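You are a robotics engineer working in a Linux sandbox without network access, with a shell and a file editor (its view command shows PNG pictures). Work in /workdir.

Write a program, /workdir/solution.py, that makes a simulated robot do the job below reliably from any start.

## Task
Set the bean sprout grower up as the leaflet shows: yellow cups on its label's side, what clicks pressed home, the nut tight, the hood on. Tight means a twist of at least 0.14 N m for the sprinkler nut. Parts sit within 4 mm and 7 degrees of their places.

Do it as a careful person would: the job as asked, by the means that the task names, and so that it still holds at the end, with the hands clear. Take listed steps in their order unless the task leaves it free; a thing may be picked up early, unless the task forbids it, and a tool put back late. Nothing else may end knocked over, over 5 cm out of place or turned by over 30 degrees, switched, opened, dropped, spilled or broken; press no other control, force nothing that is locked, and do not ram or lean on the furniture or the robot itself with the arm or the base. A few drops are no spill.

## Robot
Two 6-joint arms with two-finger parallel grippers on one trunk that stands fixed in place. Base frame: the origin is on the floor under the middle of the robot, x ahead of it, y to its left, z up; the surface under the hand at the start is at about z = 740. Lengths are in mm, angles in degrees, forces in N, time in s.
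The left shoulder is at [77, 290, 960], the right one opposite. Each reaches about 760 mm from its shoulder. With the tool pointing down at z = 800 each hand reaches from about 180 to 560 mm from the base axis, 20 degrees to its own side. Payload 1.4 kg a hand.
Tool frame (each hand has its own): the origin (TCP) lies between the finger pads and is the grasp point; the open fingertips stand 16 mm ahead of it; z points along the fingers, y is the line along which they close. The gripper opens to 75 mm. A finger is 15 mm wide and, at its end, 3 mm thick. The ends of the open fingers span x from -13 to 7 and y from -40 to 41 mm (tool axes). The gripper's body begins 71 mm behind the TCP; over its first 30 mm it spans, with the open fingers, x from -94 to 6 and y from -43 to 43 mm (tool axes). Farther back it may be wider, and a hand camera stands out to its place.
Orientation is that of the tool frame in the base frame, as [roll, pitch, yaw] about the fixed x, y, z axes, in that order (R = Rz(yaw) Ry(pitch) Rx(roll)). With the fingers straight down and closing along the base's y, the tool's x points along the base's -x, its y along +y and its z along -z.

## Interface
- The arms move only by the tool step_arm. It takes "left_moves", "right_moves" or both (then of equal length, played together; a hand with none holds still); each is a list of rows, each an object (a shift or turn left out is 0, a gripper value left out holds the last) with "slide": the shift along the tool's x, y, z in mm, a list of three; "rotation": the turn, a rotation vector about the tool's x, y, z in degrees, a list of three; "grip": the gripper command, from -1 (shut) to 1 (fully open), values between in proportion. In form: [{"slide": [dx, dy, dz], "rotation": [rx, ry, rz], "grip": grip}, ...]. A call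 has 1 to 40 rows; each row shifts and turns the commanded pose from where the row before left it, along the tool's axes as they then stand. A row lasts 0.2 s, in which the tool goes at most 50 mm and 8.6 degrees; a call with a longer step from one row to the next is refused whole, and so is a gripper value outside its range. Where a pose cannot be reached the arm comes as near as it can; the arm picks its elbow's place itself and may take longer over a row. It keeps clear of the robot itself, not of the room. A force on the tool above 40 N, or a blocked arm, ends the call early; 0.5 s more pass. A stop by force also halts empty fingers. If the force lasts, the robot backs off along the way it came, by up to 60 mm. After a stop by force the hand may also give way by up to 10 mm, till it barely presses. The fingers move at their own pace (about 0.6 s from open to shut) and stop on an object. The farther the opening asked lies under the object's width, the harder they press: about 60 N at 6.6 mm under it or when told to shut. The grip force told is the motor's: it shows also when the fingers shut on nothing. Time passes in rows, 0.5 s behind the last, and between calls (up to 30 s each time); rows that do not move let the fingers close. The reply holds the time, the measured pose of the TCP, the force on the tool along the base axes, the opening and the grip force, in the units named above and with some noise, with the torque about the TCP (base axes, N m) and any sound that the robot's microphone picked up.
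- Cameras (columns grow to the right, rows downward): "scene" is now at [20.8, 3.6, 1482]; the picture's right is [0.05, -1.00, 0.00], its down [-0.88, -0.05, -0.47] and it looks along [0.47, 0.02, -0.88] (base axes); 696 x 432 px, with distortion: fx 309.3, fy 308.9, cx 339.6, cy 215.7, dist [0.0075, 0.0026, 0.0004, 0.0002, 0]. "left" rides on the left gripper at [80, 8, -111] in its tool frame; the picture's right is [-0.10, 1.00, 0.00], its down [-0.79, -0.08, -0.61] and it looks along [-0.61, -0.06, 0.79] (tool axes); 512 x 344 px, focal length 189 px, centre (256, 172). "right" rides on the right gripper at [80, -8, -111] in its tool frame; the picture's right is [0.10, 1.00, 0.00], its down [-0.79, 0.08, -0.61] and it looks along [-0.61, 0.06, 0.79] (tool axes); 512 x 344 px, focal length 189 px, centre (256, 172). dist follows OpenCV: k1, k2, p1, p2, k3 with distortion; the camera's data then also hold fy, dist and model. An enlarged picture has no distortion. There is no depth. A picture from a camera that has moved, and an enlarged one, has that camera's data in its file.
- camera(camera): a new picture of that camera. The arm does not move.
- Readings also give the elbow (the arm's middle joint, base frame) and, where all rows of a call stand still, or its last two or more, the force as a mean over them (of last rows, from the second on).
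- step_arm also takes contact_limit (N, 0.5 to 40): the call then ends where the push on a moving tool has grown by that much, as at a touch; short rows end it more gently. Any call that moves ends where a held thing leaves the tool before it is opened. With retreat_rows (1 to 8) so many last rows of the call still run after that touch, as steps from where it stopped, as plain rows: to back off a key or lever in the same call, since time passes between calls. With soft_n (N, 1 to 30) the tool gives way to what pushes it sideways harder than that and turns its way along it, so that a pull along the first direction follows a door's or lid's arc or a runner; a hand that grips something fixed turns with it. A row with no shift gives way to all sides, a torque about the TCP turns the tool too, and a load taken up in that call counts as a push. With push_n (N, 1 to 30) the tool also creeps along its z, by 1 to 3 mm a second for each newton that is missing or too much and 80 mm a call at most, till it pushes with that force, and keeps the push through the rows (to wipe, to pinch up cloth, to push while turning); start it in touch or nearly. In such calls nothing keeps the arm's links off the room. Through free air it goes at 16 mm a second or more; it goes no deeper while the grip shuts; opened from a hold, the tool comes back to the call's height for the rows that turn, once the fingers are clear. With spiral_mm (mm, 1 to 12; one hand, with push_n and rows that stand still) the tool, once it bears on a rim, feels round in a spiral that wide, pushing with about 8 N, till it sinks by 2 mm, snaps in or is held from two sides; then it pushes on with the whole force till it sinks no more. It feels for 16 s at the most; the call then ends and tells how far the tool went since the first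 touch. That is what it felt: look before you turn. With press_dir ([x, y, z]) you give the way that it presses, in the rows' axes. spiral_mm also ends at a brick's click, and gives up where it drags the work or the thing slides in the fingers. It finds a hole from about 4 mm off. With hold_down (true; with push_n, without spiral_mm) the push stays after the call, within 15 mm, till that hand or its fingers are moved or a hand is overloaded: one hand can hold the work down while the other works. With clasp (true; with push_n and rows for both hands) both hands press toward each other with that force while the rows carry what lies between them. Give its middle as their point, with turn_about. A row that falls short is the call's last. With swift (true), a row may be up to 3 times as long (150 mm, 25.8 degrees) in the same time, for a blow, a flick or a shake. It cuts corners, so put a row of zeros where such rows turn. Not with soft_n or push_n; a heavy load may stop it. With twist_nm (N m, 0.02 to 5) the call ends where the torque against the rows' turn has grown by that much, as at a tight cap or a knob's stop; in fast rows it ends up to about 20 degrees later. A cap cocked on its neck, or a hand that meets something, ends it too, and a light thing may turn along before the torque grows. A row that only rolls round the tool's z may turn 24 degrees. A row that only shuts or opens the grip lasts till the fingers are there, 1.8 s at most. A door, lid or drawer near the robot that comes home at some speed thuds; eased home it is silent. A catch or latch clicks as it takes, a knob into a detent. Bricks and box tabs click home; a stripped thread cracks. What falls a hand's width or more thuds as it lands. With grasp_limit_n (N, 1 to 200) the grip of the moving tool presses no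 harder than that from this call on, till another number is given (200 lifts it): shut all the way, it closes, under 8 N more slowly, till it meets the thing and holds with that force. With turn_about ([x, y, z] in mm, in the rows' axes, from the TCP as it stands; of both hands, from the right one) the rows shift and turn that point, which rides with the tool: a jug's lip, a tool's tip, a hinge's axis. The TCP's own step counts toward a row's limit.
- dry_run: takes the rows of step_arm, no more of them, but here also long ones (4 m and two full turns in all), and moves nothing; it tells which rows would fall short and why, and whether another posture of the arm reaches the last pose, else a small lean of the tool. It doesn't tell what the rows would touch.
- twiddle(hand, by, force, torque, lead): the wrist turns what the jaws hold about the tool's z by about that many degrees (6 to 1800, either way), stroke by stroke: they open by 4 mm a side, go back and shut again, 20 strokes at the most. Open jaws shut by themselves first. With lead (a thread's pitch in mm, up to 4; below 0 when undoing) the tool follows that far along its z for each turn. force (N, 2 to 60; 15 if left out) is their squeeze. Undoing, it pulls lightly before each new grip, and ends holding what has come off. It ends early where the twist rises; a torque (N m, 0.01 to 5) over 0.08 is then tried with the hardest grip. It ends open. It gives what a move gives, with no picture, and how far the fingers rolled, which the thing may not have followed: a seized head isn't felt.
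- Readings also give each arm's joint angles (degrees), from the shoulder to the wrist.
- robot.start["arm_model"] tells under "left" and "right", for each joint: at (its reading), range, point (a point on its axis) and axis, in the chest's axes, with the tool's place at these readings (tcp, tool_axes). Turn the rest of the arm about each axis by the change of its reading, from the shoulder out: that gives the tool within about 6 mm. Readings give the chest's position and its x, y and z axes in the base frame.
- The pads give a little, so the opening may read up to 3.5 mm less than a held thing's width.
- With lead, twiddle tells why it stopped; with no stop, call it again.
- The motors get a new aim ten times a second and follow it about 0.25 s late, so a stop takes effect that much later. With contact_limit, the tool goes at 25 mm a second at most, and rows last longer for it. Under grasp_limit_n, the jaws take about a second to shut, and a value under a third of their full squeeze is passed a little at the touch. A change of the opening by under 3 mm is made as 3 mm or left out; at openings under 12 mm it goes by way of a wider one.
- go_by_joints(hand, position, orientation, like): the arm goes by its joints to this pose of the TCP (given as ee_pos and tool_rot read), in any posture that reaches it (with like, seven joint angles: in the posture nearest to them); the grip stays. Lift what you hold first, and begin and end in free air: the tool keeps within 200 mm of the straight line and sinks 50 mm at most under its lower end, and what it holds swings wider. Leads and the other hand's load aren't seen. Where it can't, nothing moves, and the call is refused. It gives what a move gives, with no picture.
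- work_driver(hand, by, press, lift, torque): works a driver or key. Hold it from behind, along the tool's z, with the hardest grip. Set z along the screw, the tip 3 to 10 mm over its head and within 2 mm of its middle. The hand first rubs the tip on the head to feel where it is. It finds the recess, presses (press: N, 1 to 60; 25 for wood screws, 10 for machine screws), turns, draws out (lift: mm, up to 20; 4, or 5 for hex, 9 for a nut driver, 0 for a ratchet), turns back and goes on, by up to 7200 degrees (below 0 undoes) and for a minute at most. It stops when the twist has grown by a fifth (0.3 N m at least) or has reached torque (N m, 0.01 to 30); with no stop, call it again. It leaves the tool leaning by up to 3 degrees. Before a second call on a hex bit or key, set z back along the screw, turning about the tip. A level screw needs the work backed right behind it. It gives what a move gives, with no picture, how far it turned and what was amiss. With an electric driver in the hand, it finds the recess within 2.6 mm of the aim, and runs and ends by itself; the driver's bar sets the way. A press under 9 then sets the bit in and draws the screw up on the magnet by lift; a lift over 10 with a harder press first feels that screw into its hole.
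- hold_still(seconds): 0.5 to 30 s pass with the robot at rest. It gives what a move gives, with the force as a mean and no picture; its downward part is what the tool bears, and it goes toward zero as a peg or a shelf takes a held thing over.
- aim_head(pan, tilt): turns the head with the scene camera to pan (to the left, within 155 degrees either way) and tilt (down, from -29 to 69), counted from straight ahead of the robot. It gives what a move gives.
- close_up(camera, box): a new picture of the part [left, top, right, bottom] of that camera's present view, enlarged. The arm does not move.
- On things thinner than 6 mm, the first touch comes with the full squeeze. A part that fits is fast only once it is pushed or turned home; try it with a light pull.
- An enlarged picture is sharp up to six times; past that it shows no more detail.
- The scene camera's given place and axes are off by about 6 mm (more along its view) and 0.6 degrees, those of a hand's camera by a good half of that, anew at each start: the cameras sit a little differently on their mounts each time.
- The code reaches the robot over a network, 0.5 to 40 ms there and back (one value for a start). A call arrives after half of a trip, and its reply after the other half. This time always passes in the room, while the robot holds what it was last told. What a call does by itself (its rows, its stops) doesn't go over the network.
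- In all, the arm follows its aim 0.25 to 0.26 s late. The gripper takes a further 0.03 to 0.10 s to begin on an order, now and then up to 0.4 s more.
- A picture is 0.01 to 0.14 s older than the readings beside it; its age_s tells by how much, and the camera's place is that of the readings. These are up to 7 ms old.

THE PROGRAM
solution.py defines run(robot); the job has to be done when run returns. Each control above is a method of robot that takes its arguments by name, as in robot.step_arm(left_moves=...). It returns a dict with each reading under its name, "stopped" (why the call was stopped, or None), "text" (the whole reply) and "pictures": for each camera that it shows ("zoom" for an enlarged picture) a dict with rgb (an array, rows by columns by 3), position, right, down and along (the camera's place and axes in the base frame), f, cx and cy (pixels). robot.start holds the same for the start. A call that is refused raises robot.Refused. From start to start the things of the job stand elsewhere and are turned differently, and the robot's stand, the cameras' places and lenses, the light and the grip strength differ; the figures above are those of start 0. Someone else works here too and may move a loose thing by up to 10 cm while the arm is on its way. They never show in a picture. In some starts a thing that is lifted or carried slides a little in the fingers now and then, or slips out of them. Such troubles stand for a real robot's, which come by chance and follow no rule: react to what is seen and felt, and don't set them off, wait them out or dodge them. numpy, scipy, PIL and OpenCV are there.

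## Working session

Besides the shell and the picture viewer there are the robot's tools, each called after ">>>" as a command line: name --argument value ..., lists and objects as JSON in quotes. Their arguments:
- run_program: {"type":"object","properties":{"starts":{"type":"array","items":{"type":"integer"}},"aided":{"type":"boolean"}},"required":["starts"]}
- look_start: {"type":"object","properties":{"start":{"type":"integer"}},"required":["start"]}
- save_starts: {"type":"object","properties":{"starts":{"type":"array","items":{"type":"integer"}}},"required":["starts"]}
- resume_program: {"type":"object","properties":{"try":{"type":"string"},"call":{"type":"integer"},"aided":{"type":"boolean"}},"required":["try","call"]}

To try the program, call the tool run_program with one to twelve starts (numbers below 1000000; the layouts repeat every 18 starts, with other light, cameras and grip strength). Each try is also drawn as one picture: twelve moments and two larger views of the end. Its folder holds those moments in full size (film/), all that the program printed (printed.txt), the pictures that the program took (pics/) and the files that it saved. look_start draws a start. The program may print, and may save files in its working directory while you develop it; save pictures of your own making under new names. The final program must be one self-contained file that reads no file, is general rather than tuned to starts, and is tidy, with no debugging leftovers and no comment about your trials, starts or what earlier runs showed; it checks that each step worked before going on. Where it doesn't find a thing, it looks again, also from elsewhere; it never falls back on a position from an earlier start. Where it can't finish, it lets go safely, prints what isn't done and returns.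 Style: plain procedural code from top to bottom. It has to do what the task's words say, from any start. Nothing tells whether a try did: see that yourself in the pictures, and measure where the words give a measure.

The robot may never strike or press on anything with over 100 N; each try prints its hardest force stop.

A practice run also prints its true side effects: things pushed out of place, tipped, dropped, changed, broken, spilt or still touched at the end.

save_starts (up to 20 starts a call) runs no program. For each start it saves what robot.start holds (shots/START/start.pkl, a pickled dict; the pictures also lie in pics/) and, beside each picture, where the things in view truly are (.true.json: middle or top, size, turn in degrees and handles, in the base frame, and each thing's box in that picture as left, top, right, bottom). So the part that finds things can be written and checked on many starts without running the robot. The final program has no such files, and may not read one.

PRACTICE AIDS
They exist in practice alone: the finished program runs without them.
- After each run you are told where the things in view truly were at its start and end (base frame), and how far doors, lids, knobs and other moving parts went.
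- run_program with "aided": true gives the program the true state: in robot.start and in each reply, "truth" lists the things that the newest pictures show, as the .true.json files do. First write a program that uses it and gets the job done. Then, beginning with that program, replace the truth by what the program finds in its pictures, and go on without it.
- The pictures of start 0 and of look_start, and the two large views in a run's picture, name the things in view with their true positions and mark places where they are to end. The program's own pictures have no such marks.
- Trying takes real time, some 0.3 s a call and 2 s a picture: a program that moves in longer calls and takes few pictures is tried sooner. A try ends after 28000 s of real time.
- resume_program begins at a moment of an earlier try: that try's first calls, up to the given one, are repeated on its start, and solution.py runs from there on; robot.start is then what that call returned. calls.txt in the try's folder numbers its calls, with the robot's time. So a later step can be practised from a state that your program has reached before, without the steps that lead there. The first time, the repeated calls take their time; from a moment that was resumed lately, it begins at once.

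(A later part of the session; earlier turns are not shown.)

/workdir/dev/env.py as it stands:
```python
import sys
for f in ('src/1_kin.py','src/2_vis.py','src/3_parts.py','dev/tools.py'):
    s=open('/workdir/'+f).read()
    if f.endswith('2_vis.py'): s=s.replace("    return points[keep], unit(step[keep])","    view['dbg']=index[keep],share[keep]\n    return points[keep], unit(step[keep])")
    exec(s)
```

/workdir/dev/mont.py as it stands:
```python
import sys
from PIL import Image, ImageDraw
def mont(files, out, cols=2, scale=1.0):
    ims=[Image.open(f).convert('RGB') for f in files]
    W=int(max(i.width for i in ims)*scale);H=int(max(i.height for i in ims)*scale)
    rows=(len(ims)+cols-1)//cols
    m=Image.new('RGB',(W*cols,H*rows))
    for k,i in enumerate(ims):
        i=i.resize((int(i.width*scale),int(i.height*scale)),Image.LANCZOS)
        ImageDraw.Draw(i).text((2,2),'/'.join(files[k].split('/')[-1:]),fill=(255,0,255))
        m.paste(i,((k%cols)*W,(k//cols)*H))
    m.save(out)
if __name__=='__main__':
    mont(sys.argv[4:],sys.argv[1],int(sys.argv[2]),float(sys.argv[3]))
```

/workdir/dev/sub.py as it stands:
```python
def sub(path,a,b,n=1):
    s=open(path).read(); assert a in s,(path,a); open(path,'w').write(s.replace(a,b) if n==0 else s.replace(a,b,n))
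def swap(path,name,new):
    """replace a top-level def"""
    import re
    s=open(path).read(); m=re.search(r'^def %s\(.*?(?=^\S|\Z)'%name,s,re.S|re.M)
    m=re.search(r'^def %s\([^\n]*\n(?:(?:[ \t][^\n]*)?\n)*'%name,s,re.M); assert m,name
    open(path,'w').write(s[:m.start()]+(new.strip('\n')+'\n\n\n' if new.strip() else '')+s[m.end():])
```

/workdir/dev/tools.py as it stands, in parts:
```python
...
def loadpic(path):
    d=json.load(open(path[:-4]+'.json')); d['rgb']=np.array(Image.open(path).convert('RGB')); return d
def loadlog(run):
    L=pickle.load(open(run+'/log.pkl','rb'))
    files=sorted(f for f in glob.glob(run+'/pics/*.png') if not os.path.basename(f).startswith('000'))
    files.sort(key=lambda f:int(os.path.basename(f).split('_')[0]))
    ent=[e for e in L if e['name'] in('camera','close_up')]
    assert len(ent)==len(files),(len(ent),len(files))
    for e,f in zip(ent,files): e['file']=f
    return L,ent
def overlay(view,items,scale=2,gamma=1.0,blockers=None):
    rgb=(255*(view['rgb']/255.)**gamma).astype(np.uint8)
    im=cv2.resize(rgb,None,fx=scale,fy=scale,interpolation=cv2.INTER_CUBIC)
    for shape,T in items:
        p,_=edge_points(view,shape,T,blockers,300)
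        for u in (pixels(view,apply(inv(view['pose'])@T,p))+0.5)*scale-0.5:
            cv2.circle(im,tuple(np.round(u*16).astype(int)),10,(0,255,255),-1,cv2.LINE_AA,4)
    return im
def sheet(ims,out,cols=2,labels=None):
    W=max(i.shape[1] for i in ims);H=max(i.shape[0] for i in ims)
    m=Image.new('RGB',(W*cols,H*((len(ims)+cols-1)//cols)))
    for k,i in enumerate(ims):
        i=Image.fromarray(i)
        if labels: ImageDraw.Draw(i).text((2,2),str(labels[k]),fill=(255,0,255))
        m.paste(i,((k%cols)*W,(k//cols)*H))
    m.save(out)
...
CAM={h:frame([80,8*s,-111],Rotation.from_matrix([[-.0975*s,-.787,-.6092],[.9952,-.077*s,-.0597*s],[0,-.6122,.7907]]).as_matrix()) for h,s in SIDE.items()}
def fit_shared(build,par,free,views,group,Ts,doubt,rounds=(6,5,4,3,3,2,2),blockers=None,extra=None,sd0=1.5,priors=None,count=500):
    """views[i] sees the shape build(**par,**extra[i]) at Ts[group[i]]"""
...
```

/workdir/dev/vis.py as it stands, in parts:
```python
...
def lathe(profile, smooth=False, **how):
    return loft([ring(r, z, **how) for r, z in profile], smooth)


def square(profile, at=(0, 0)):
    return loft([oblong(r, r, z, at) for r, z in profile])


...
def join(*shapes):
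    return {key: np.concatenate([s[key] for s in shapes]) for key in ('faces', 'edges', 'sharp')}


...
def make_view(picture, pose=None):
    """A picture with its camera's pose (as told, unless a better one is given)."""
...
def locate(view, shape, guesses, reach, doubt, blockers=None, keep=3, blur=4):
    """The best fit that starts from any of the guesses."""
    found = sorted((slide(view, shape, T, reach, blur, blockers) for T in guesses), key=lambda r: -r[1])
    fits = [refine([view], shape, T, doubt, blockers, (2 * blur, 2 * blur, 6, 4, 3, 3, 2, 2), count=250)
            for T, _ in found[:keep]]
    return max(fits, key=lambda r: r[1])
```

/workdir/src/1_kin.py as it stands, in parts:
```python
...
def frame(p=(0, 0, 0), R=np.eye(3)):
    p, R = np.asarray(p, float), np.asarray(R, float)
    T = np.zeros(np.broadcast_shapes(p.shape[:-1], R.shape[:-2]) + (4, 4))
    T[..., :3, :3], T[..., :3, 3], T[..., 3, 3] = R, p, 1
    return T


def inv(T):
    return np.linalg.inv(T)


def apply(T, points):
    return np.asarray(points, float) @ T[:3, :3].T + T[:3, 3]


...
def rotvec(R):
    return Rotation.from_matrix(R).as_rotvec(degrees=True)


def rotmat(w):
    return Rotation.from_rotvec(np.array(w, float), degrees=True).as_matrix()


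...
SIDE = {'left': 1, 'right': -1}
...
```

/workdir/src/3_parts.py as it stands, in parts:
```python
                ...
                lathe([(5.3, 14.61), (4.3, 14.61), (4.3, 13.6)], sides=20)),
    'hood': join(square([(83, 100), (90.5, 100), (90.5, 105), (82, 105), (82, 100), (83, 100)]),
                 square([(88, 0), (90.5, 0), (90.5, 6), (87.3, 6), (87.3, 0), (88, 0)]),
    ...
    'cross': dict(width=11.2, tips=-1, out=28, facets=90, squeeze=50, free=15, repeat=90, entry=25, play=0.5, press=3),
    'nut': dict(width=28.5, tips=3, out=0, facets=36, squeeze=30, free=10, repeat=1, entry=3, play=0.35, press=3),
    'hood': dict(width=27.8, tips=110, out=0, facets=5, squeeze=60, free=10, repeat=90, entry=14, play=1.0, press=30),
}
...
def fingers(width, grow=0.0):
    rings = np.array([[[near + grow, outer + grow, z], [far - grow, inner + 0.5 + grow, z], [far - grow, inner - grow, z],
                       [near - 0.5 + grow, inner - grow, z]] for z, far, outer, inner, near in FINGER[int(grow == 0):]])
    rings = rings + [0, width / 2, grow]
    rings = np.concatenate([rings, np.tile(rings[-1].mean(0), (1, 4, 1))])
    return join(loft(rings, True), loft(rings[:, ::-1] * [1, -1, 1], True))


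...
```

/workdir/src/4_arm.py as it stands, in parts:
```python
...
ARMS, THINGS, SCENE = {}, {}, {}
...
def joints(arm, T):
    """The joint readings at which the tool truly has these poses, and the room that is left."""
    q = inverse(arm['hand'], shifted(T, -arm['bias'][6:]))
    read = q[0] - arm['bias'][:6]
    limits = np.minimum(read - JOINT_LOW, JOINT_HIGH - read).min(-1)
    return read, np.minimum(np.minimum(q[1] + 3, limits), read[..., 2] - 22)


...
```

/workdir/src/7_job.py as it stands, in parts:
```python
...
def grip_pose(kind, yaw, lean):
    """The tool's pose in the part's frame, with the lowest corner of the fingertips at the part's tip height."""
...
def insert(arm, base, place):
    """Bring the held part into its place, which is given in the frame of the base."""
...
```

View /tmp/a.png

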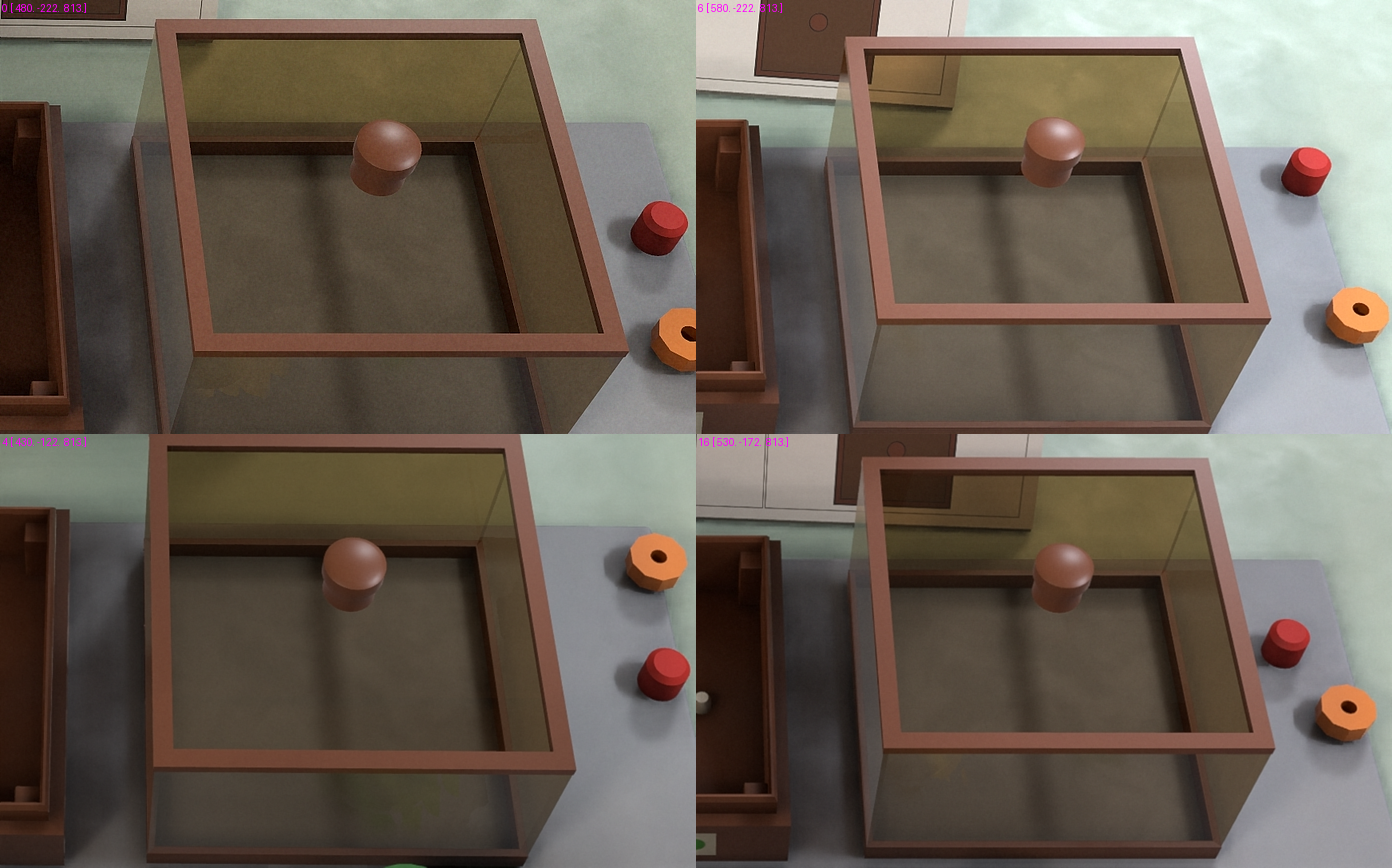

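```bash
cd /workdir; python3 - <<'E'
import json,glob
for s in (0,6):
  for t in json.load(open(glob.glob('shots/%d/pics/*scene*.true.json'%s)[0])) if isinstance(json.load(open(glob.glob('shots/%d/pics/*scene*.true.json'%s)[0])),list) else json.load(open(glob.glob('shots/%d/pics/*scene*.true.json'%s)[0]))['things']:
    if 'hood' in t['name'] or 'board' in t['name'] or 'tank' in t['name']: print(t)
E
cat > dev/h2.py <<'E'
exec(open('/workdir/dev/env.py').read())
def build(to,ti,t0,t1,bo,bi,b1,k0,k1,z0,z1,z2,k2,z3):
    return join(square([(ti+.01,t0),(to,t0),(to,t1),(ti,t1),(ti,t0),(ti+.01,t0)]),
                square([(bi+.01,0),(bo,0),(bo,b1),(bi,b1),(bi,0),(bi+.01,0)]),
                lathe([(0,t1),(k0,t1),(k0,z0),(k1,z1),(k1,z2),(k2,z3),(0,z3+.4)],True))
par=dict(to=90.5,ti=82,t0=100,t1=104,bo=90.5,bi=87.3,b1=6,k0=11.9,k1=13.9,z0=112,z1=119,z2=125,k2=7,z3=128.6)
views=[];Ts=[]
for s in (0,2,3,4,6,7,9,14,15,16,17):
    L,ent=loadlog('runs/007_start%d'%s)
    for e in ent:
        if 'hood' in str(e.get('tag')):
            v=make_view(loadpic(e['file'])); T=frame([e['P'][0],e['P'][1],749])
            T,sc,_=locate(v,build(**par),[T],25,[8,8,8,1,1,1]); print(s,sc,T[:3,3],rotvec(T[:3,:3]))
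            views.append(v);Ts.append(T)
free=[k for k in par if k!='to']
par,Ts=fit_shared(build,par,free,views,list(range(len(views))),Ts,[8,8,8,1,1,1],rounds=(6,5,4,4,3,3,2,2),count=700,sd0=3)
sheet([overlay(views[i],[(build(**par),Ts[i])],1,0.7) for i in (3,4,9,7)],'/tmp/a.png')
print(par)
E
python3 dev/h2.py
```

```text
{'name': 'smoked hood', 'centre': [480.0, -222.0, 813.0], 'size': [181.0, 181.0, 129.0], 'yaw': -90.0, 'tilt': 0, 'foot_top_z': [749.0, 878.0], 'box': [397, 146, 486, 229]}
{'name': 'grey sprouter board', 'centre': [420.0, 0.0, 754.0], 'size': [820.0, 340.0, 29.0], 'yaw': -90.0, 'tilt': 0, 'foot_top_z': [740.0, 769.0], 'box': [178, 157, 519, 285]}
{'name': 'smoked hood', 'centre': [580.0, -222.0, 813.0], 'size': [181.0, 181.0, 129.0], 'yaw': -90.0, 'tilt': 0, 'foot_top_z': [749.0, 878.0], 'box': [392, 170, 467, 242]}
0 0.6040427223551937 [ 469.83 -220.47  758.74] [0.32 0.27 0.11]
2 0.6295070313291505 [ 424.96 -182.64  753.14] [-0.87  0.4  -0.58]
3 0.5662385223027752 [ 438.71 -217.75  757.97] [-0.62 -0.49 -0.12]
4 0.6484057537076269 [ 442.23 -117.22  748.17] [ 0.   -0.5  -0.55]
6 0.5995797301281205 [ 580.15 -213.82  746.15] [-0.25  0.3   0.22]
7 0.5885798495692391 [ 473.97 -270.33  745.11] [-0.48  0.37  0.03]
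9 0.6263416325001279 [ 425.72 -318.98  750.48] [0.3  0.53 0.23]
14 0.6234798157607806 [ 476.56 -262.95  751.26] [ 0.84  0.52 -0.06]
15 0.5909212509454036 [ 528.51 -271.33  751.23] [ 0.63  0.28 -0.16]
16 0.617506867379671 [ 533.78 -169.26  752.17] [-0.06 -0.1   0.11]
17 0.4478220062679287 [ 524.49 -190.21  744.53] [-0.39 -0.1  -1.09]
ti=81.92(0.03) t0=103.46(0.15) t1=108.40(0.15) bo=89.06(0.04) bi=89.04(0.04) b1=11.78(0.10) k0=12.03(0.10) k1=14.12(0.12) z0=118.42(0.76) z1=122.80(0.63) z2=129.69(0.33) k2=7.00(3.00) z3=128.60(3.00) score 0.82 min 0.57
{'to': 90.5, 'ti': np.float64(81.9190051916222), 't0': np.float64(103.46054955562099), 't1': np.float64(108.39503828371035), 'bo': np.float64(89.05734383935447), 'bi': np.float64(89.0381883353922), 'b1': np.float64(11.779998620483296), 'k0': np.float64(12.034195460349057), 'k1': np.float64(14.12347360218036), 'z0': np.float64(118.41985930803854), 'z1': np.float64(122.79851600907396), 'z2': np.float64(129.69463358249934), 'k2': np.float64(7.0), 'z3': np.float64(128.6)}
```

View /tmp/a.png

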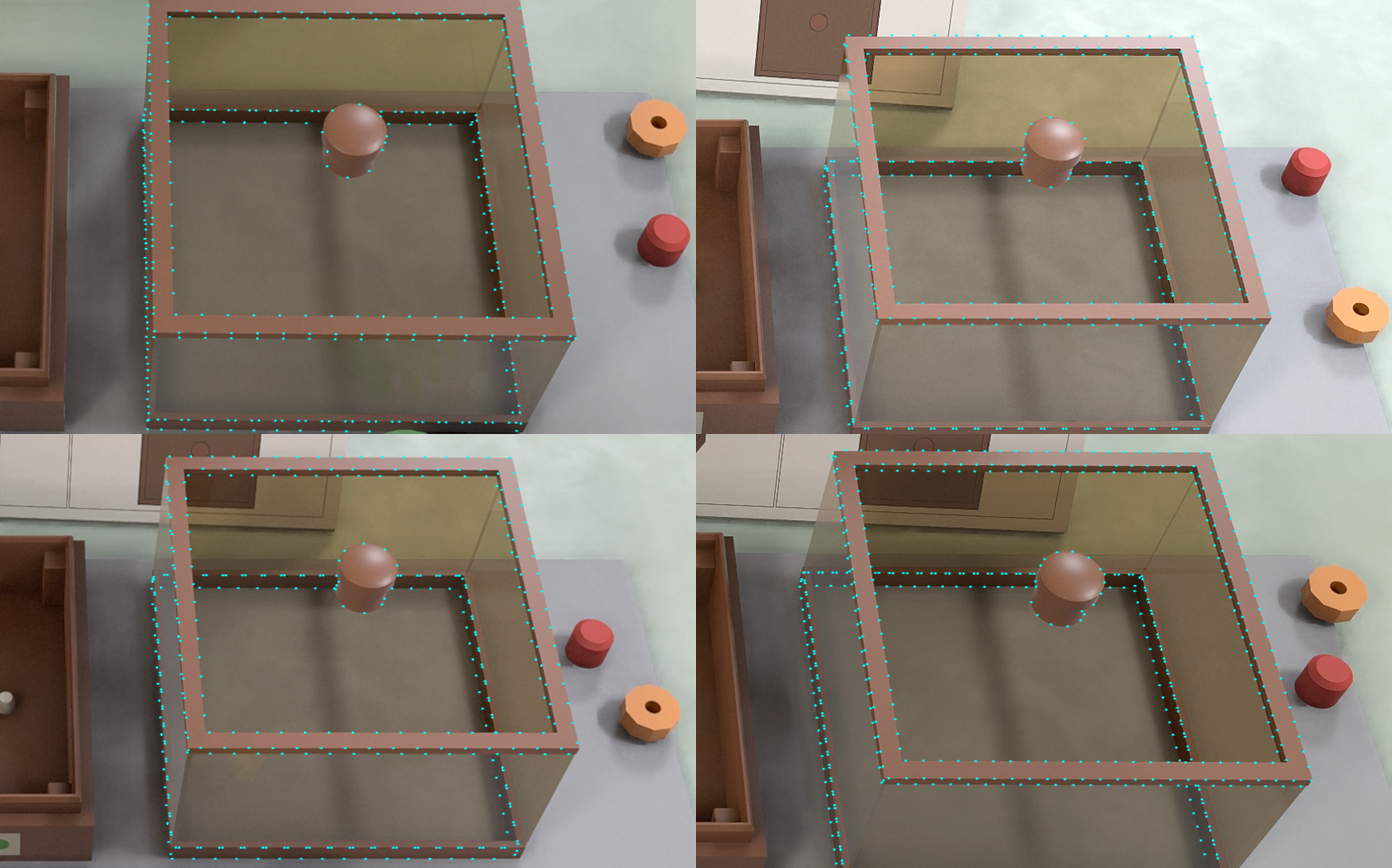

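```bash
cd /workdir; python3 dev/mont.py /tmp/b.png 3 0.95 runs/005_start0/pics/186_zoom.png runs/005_start0/pics/194_zoom.png runs/006_start0/pics/151_zoom.png runs/006_start0/pics/156_zoom.png runs/006_start3/pics/109_zoom.png runs/006_start15/pics/098_zoom.png
cat > dev/h3.py <<'E'
exec(open('/workdir/dev/h2.py').read().split("views=[]")[0])
import pickle
for init in (dict(bi=86,b1=8,t0=101,t1=106),dict(bi=86.5,b1=8,t0=99,t1=104),dict(bi=85.5,b1=7,t0=100,t1=105)):
    p0={**par,**init,'z2':124.5}
    views=[];Ts=[]
    for s in (0,2,4,6,7,14,15,16):
        L,ent=loadlog('runs/007_start%d'%s)
        for e in ent:
            if 'hood' in str(e.get('tag')):
                v=make_view(loadpic(e['file'])); T=frame([e['P'][0],e['P'][1],749])
                T,sc,_=locate(v,build(**p0),[T],25,[8,8,8,1,1,1])
                views.append(v);Ts.append(T)
    free=[k for k in par if k not in('to','bo','k2','z3')]
    p,Ts=fit_shared(build,p0,free,views,list(range(len(views))),Ts,[8,8,8,1,1,1],rounds=(4,4,3,3,2,2),count=700,sd0=2)
    print(np.mean([T[2,3] for T in Ts]))
v=views[4]; im=cv2.resize((255*(v['rgb'][100:260,110:260]/255.)**0.6).astype(np.uint8),None,fx=4,fy=4,interpolation=cv2.INTER_CUBIC)
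v=views[6]; im2=cv2.resize((255*(v['rgb'][110:270,400:550]/255.)**0.6).astype(np.uint8),None,fx=4,fy=4,interpolation=cv2.INTER_CUBIC)
sheet([im,im2],'/tmp/a.png')
E
python3 dev/h3.py
```

```text
ti=81.90(0.03) t0=99.33(0.18) t1=104.26(0.18) bi=86.27(0.07) b1=6.28(0.17) k0=11.99(0.11) k1=14.09(0.13) z0=114.41(0.87) z1=118.68(0.70) z2=125.79(0.39) score 0.71 min 0.59
751.8149237970533
ti=81.91(0.03) t0=99.86(0.15) t1=104.81(0.15) bi=86.68(0.05) b1=11.84(0.10) k0=11.98(0.12) k1=14.08(0.12) z0=114.84(0.84) z1=119.29(0.69) z2=126.39(0.36) score 0.85 min 0.79
750.4921942055432
ti=81.90(0.03) t0=99.24(0.18) t1=104.17(0.18) bi=86.21(0.07) b1=6.20(0.17) k0=12.00(0.11) k1=14.11(0.13) z0=114.15(0.88) z1=118.82(0.76) z2=125.68(0.39) score 0.71 min 0.59
751.9589322680594
```

View /tmp/b.png

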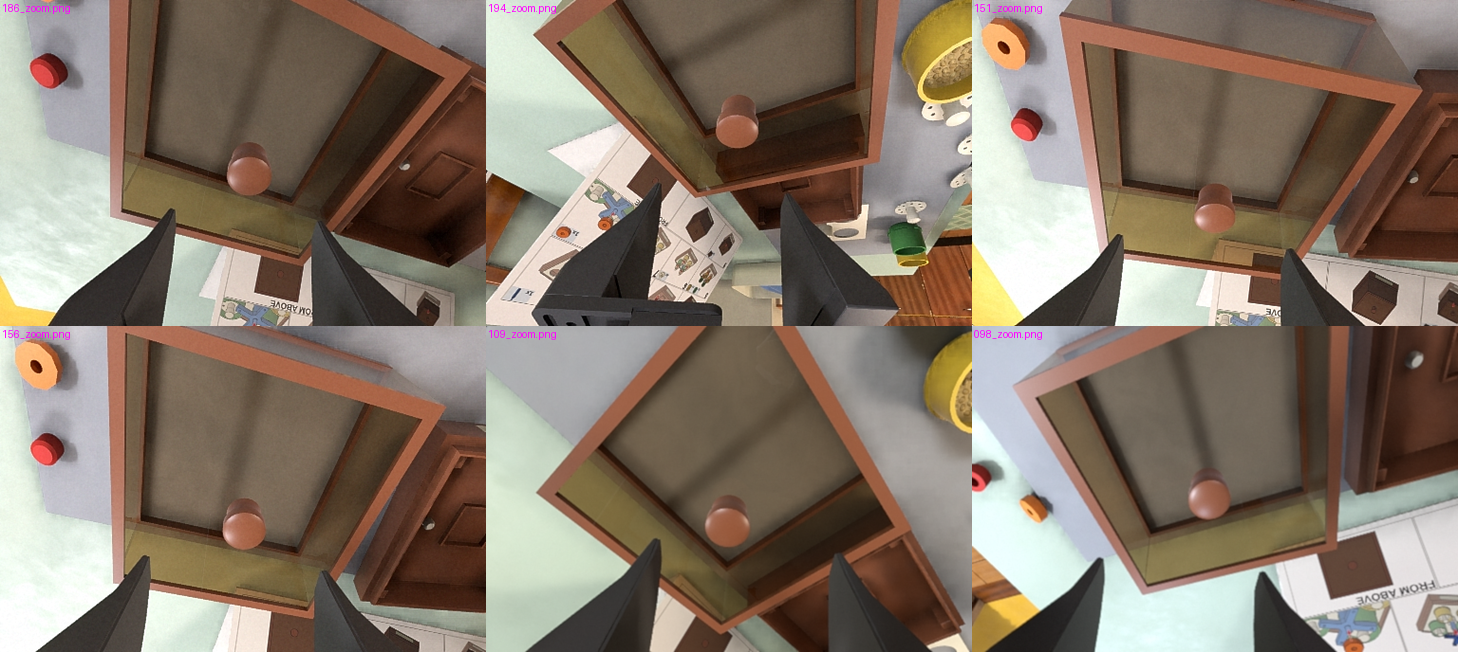

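```bash
cd /workdir; cat > dev/h4.py <<'E'
exec(open('/workdir/dev/env.py').read())
def build(to,ti,t0,t1,bo,bi,b1,k0,k1,z0,z1,z2,k2,z3,zk):
    return join(square([(ti+.01,t0),(to,t0),(to,t1),(ti,t1),(ti,t0),(ti+.01,t0)]),
                square([(bi+.01,0),(bo,0),(bo,b1),(bi,b1),(bi,0),(bi+.01,0)]),
                lathe([(0,zk),(k0,zk),(k0,z0),(k1,z1),(k1,z2),(k2,z3),(0,z3+.6)],True))
p0=dict(to=90.5,ti=81.9,t0=99.9,t1=104.8,bo=90.5,bi=86.7,b1=11.9,k0=12,k1=14.1,z0=115,z1=119,z2=126,k2=7,z3=128.4,zk=104.8)
views=[];Ts=[];bl=[]
for s in (0,2,4,6,7,14,15,16):
    L,ent=loadlog('runs/007_start%d'%s)
    for e in ent:
        if 'hood' in str(e.get('tag')):
            v=make_view(loadpic(e['file'])); T=frame([e['P'][0],e['P'][1],749])
            T,sc,_=locate(v,build(**p0),[T],25,[8,8,8,1,1,1])
            views.append(v);Ts.append(T);bl.append(None)
rng=np.random.default_rng(0)
for f,P in (('005_start0/pics/186',(480,-222)),('005_start0/pics/194',(480,-222)),('006_start0/pics/151',(480,-222)),('006_start0/pics/156',(480,-222)),('006_start3/pics/109',(430,-222)),('006_start15/pics/098',(530,-272))):
    v=make_view(loadpic('runs/'+f+'_zoom.png')); T=frame([*P,749])
    B=apply(v['pose']@inv(CAM['right']),fingers(75,1.5)['faces'])
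    T,sc,_=locate(v,build(**p0),[frame(v['pose'][:3,3],rotmat(rng.normal(size=3)*3))@frame(-v['pose'][:3,3]+rng.normal(size=3)*4)@T for _ in range(60)],25,[8,8,8,3,3,3],B,8,5); print(f,sc)
    if sc>0.6: views.append(v);Ts.append(T);bl.append(B)
free=[k for k in p0 if k not in('to','k2','z3')]
p,Ts=fit_shared(build,p0,free,views,list(range(len(views))),Ts,[8,8,8,2,2,2],rounds=(4,4,3,3,2,2),count=700,sd0=2,blockers=bl)
sheet([overlay(views[i],[(build(**p),Ts[i])],1.3,0.7,bl[i]) for i in (-1,-3,-4,-5)],'/tmp/a.png')
E
python3 dev/h4.py
```

```text
005_start0/pics/186 0.8548205763665472
005_start0/pics/194 0.8514907073849896
006_start0/pics/151 0.8319843541004471
006_start0/pics/156 0.7690712130009388
006_start3/pics/109 0.8836602437539925
006_start15/pics/098 0.770635692932617
ti=81.90(0.03) t0=99.83(0.14) t1=104.74(0.13) bo=90.49(0.04) bi=86.68(0.04) b1=11.79(0.09) k0=12.20(0.16) k1=14.03(0.11) z0=115.53(0.91) z1=119.25(0.59) z2=126.55(0.30) zk=105.17(0.34) score 0.84 min 0.77
```

View /tmp/a.png

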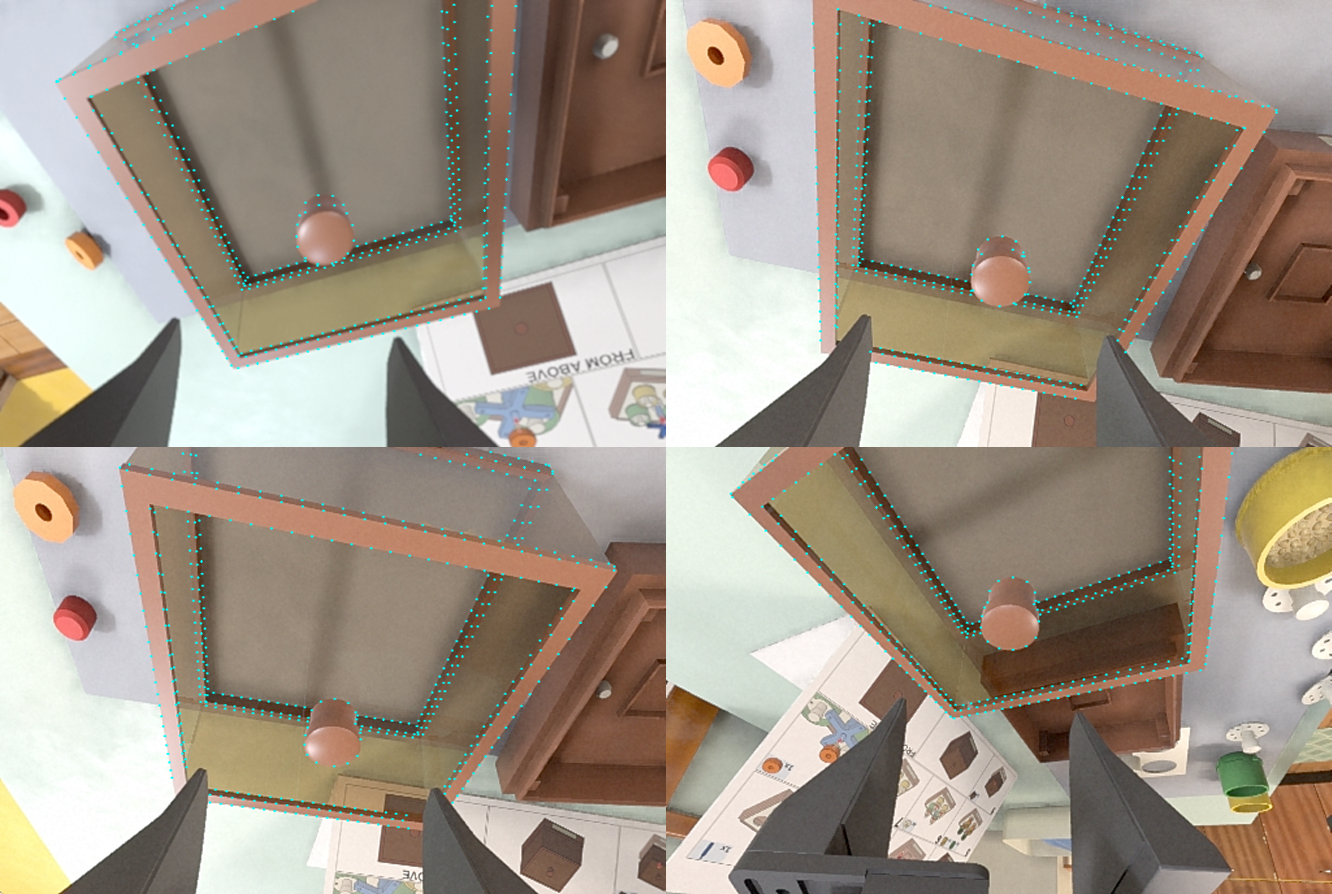

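```bash
cd /workdir; python3 - <<'E'
import sys; sys.path.insert(0,'dev')
from sub import *
s=open('src/3_parts.py').read()
a=s.index("    'hood': join("); b=s.index("}\n",a)
s=s[:a]+"""    'hood': join(square([(83, 99.8), (90.5, 99.8), (90.5, 104.8), (81.9, 104.8), (81.9, 99.8), (83, 99.8)]),
                 square([(88, 0), (90.5, 0), (90.5, 11.8), (86.7, 11.8), (86.7, 0), (88, 0)]),
                 lathe([(0, 105), (12.2, 105), (12.2, 115.5), (14, 119.2), (14, 126.5), (7, 128.4), (0, 129)], True)),
"""+s[b:]
s=s.replace("'hood': dict(width=27.8, tips=110,","'hood': dict(width=28, tips=112,").replace("repeat=1, entry=3, play=0.35","repeat=1, entry=7.5, play=0.5")
open('src/3_parts.py','w').write(s)
E
cat > dev/r1.py <<'E'
exec(open('/workdir/dev/env.py').read())
exec(open('/workdir/src/4_arm.py').read()); exec(open('/workdir/src/7_job.py').read())
for h in SIDE: ARMS[h]=dict(hand=h,bias=np.zeros(9),mount=CAM[h])
yaws=np.arange(-180,180,3)
for x,y in ((430,0),(430,100),(430,-100),(480,0),(480,-50),(530,0),(530,50),(530,-50),(580,0)):
    print(x,y)
    for h in SIDE:
        out=[]
        for lean in range(10,60,5):
            P=frame([x,y,749+120])@grip_pose('nut',yaws,np.full(len(yaws),lean))
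            ok=joints(ARMS[h],P)[1]>5
            out.append('%d:%s'%(lean,'%d..%d(%d)'%(yaws[ok].min(),yaws[ok].max(),ok.sum()*3) if ok.any() else '-'))
        print('  nut',h,' '.join(out))
    out=[]
    for lean in range(10,66,5):
        r=np.min([joints(ARMS['right'],frame([x,y,749+z])@grip_pose('hood',yaws,np.full(len(yaws),lean)))[1] for z in (37,150)],0)
        out.append('%d:%.0f'%(lean,r.max()))
    print('  hood room',' '.join(out))
E
python3 dev/r1.py
```

```text
430 0
  nut left 10:-153..75(231) 15:-141..63(207) 20:-135..57(195) 25:-132..54(189) 30:-129..51(183) 35:-126..48(177) 40:-126..48(177) 45:-123..45(171) 50:-123..45(171) 55:-120..42(165)
  nut right 10:-75..153(231) 15:-63..141(207) 20:-57..135(195) 25:-54..132(189) 30:-51..129(183) 35:-48..126(177) 40:-48..126(177) 45:-45..123(171) 50:-45..123(171) 55:-42..120(165)
  hood room 10:-43 15:-25 20:-0 25:16 30:27 35:37 40:46 45:55 50:61 55:59 60:54 65:51
430 100
  nut left 10:-141..84(228) 15:-138..81(222) 20:-135..78(216) 25:-135..78(216) 30:-132..75(210) 35:-129..72(204) 40:-123..66(192) 45:-120..63(186) 50:-117..60(180) 55:-114..57(174)
  nut right 10:- 15:- 20:27..69(45) 25:-3..96(102) 30:-12..108(123) 35:-18..111(132) 40:-21..114(138) 45:-24..117(144) 50:-24..117(144) 55:-24..120(147)
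  hood room 10:-101 15:-82 20:-62 25:-41 30:-20 35:13 40:31 45:44 50:54 55:63 60:68 65:64
430 -100
  nut left 10:- 15:- 20:-69..-27(45) 25:-96..3(102) 30:-108..12(123) 35:-111..18(132) 40:-114..21(138) 45:-117..24(144) 50:-117..24(144) 55:-120..24(147)
  nut right 10:-84..141(228) 15:-81..138(222) 20:-78..135(216) 25:-78..135(216) 30:-75..132(210) 35:-72..129(204) 40:-69..123(195) 45:-63..120(186) 50:-60..117(180) 55:-57..114(174)
  hood room 10:-5 15:6 20:16 25:24 30:32 35:40 40:48 45:53 50:53 55:50 60:45 65:42
480 0
  nut left 10:- 15:-87..15(105) 20:-105..33(141) 25:-111..39(153) 30:-111..42(156) 35:-114..42(159) 40:-114..42(159) 45:-114..42(159) 50:-114..42(159) 55:-114..42(159)
  nut right 10:- 15:-15..87(105) 20:-33..105(141) 25:-39..111(153) 30:-42..111(156) 35:-42..114(159) 40:-42..114(159) 45:-42..114(159) 50:-42..114(159) 55:-42..114(159)
  hood room 10:-76 15:-57 20:-38 25:-17 30:15 35:31 40:42 45:52 50:61 55:67 60:62 65:58
480 -50
  nut left 10:- 15:- 20:-54..-27(30) 25:-87..9(99) 30:-99..18(120) 35:-105..24(132) 40:-108..27(138) 45:-108..30(141) 50:-111..30(144) 55:-111..33(147)
  nut right 10:-66..129(198) 15:-60..120(183) 20:-57..120(180) 25:-57..117(177) 30:-54..117(174) 35:-54..117(174) 40:-54..114(171) 45:-51..114(168) 50:-51..114(168) 55:-51..111(165)
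  hood room 10:-53 15:-35 20:-15 25:12 30:25 35:35 40:45 45:54 50:63 55:62 60:57 65:53
530 0
  nut left 10:- 15:- 20:- 25:-66..3(72) 30:-84..18(105) 35:-90..27(120) 40:-96..30(129) 45:-99..33(135) 50:-99..36(138) 55:-102..36(141)
  nut right 10:- 15:- 20:- 25:-3..69(75) 30:-18..84(105) 35:-27..90(120) 40:-30..96(129) 45:-33..99(135) 50:-36..99(138) 55:-36..102(141)
  hood room 10:-112 15:-92 20:-72 25:-52 30:-30 35:-9 40:24 45:39 50:50 55:59 60:67 65:67
530 50
  nut left 10:- 15:- 20:-75..18(96) 25:-90..33(126) 30:-96..39(138) 35:-99..42(144) 40:-102..45(150) 45:-102..45(150) 50:-102..48(153) 55:-102..48(153)
  nut right 10:- 15:- 20:- 25:- 30:12..60(51) 35:-6..78(87) 40:-12..87(102) 45:-18..93(114) 50:-24..96(123) 55:-24..99(126)
  hood room 10:-137 15:-117 20:-97 25:-76 30:-54 35:-33 40:-11 45:23 50:38 55:49 60:58 65:66
530 -50
  nut left 10:- 15:- 20:- 25:- 30:-60..-12(51) 35:-78..6(87) 40:-87..12(102) 45:-93..18(114) 50:-96..24(123) 55:-99..24(126)
  nut right 10:- 15:- 20:-18..75(96) 25:-33..90(126) 30:-39..96(138) 35:-42..99(144) 40:-45..102(150) 45:-45..102(150) 50:-48..102(153) 55:-48..102(153)
  hood room 10:-90 15:-71 20:-51 25:-31 30:-10 35:23 40:38 45:49 50:59 55:67 60:66 65:62
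580 0
  nut left 10:- 15:- 20:- 25:- 30:- 35:-60..0(63) 40:-72..12(87) 45:-81..21(105) 50:-84..24(111) 55:-87..27(117)
  nut right 10:- 15:- 20:- 25:- 30:- 35:0..60(63) 40:-12..72(87) 45:-21..81(105) 50:-24..84(111) 55:-27..87(117)
  hood room 10:-149 15:-129 20:-109 25:-88 30:-67 35:-45 40:-23 45:10 50:30 55:43 60:53 65:61
```

```bash
cd /workdir; grep -h '=====\|line\|placed\|lowered\|felt' runs/018_start1/trace.txt | cut -c1-130 | awk '/line/{printf "%s%s%s%s ",$4,$5,$6,$7; next}{print "\n"$0}' | sed 's/gap//g' | grep -v '^$' | head -60
```

```text
[194 0s] ===== green cup 1
[0.180.76]10.7 
[211 301s] lowered [ 1.32 -0.24  6.03] [-0.15 -0.35  0.42] F [-0.8, -0.8, 0.5] w 53.2
[218 308s] v010 placed 0.77 [ 39.68 -40.67  -9.08] [-0.6  -0.37 -0.07]
[218 308s] ===== yellow cup 1
[-0.930.67]6.2 
[234 334s] lowered [-0.38 -0.57  4.61] [-0.42  1.2  -0.41] F [-1.0, 0.8, 1.3] w 52.4
[241 341s] v020 placed 0.79 [-37.73  40.03  -8.56] [-0.08 -0.19  0.14]
[241 341s] ===== yellow cup 2
[0.011.29]9.6 [0.681.05]9.9 [0.551.79]9.9 [0.570.65]10.1 
[260 372s] lowered [-1.02 -2.25  6.73] [-0.69  0.74 -1.53] F [-2.3, -1.5, 0.5] w 53.2
[267 378s] v030 placed 0.84 [-38.85 -38.41  -9.06] [0.13 0.   0.19]
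[267 378s] ===== weight 1
[-4.052.66]13.5 [-0.980.35]13.9 [-0.61-0.04]14.0 [-0.61-0.52]14.0 [-0.77-0.57]13.6 [-0.88-0.49]13.5 [-0.91-0.6] [-0.88-0.19]13.5 [-0.99-0.72]13.6 [-3.13-1.49]14.4 [-1.23-0.83]13.7 [0.770.16]13.0 
[294 418s] lowered [-1.35 -1.35 13.56] [ 0.02  2.88 -4.44] F [-2.5, -4.2, 0.5] w 16.3
[297 438s] felt [6.38 5.46 9.65] [ 7.42 -8.54  0.97] F [-0.6, -0.1, 0.8] w 16.3
[303 443s] v040 placed 0.77 [-0.03  0.76 41.77] [-0.21 -0.05 -0.23]
[303 443s] ===== weight 4
[-1.260.23]0.6 [1.2-0.21] [1.140.08]-0.3 [0.910.46]-0.2 [0.910.11]-0.1 [0.830.08]0.1 [1.340.57]-0.1 [0.780.61]0.3 [0.230.39]0.5 
[326 478s] lowered [ 0.52 -0.13 20.36] [-1.19  0.    0.09] F [-1.6, 0.0, 0.5] w 16.7
[331 499s] felt [-3.88  3.89  7.98] [1.42 5.12 0.29] F [-2.6, -0.3, 2.0] w 16.7
[337 505s] v050 placed 0.71 [-1.5   2.48 42.57] [-0.28 -0.01  0.18]
[337 505s] ===== weight 2
[0.133.82]3.5 [-0.18-0.09]3.8 
[355 528s] lowered [-0.32 -1.56 15.53] [-0.13  0.51  1.14] F [-2.0, -1.9, 0.3] w 16.7
[358 547s] felt [3.04 4.35 7.22] [ 6.88 -3.14 -0.39] F [0.8, 0.6, 2.2] w 16.7
[364 552s] v060 placed 0.72 [-0.73  1.96 41.73] [-0.24  0.03 -0.16]
[364 552s] ===== weight 3
[-1.692.08]7.9 [-0.060.75]8.4 [-0.151.11]8.4 [0.570.69]8.3 [0.570.68]8.3 [0.940.72]8.4 [2.041.31]7.8 [1.740.91]8.0 [-0.160.61]8.6 [-0.120.67]8.5 [0.340.75]8.4 [-0.38-1.02]8.8 
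[392 592s] lowered [-1.77 -2.02 14.57] [-0.9   2.5  -1.54] F [-1.7, -0.8, 0.6] w 16.7
[395 611s] felt [5.1  3.99 8.19] [ 5.4  -2.98  2.41] F [-1.8, -0.6, 3.5] w 16.7
[401 616s] v070 placed 0.77 [ 1.23  0.61 41.54] [0.24 0.15 0.09]
[401 616s] ===== cross
[-2.03-0.2] [1.40.54]0.3 [0.951.34]0.3 [1.10.72]0.4 [2.061.68]0.4 [1.971.68]0.5 [-0.04-0.07]0.9 
[424 652s] lowered [-0.01 -0.12 24.43] [ 0.12 -0.14  0.49] F [-0.7, -0.9, 0.8] w 11.0
[428 660s] felt [ 0.37 -0.88 -1.4 ] [-0.53 -1.14  0.39] F [1.6, 2.0, -0.7] w 11.0
[439 672s] v080 placed 0.73 [ 0.07 -0.37 81.13] [-0.4  -0.41  0.31]
```

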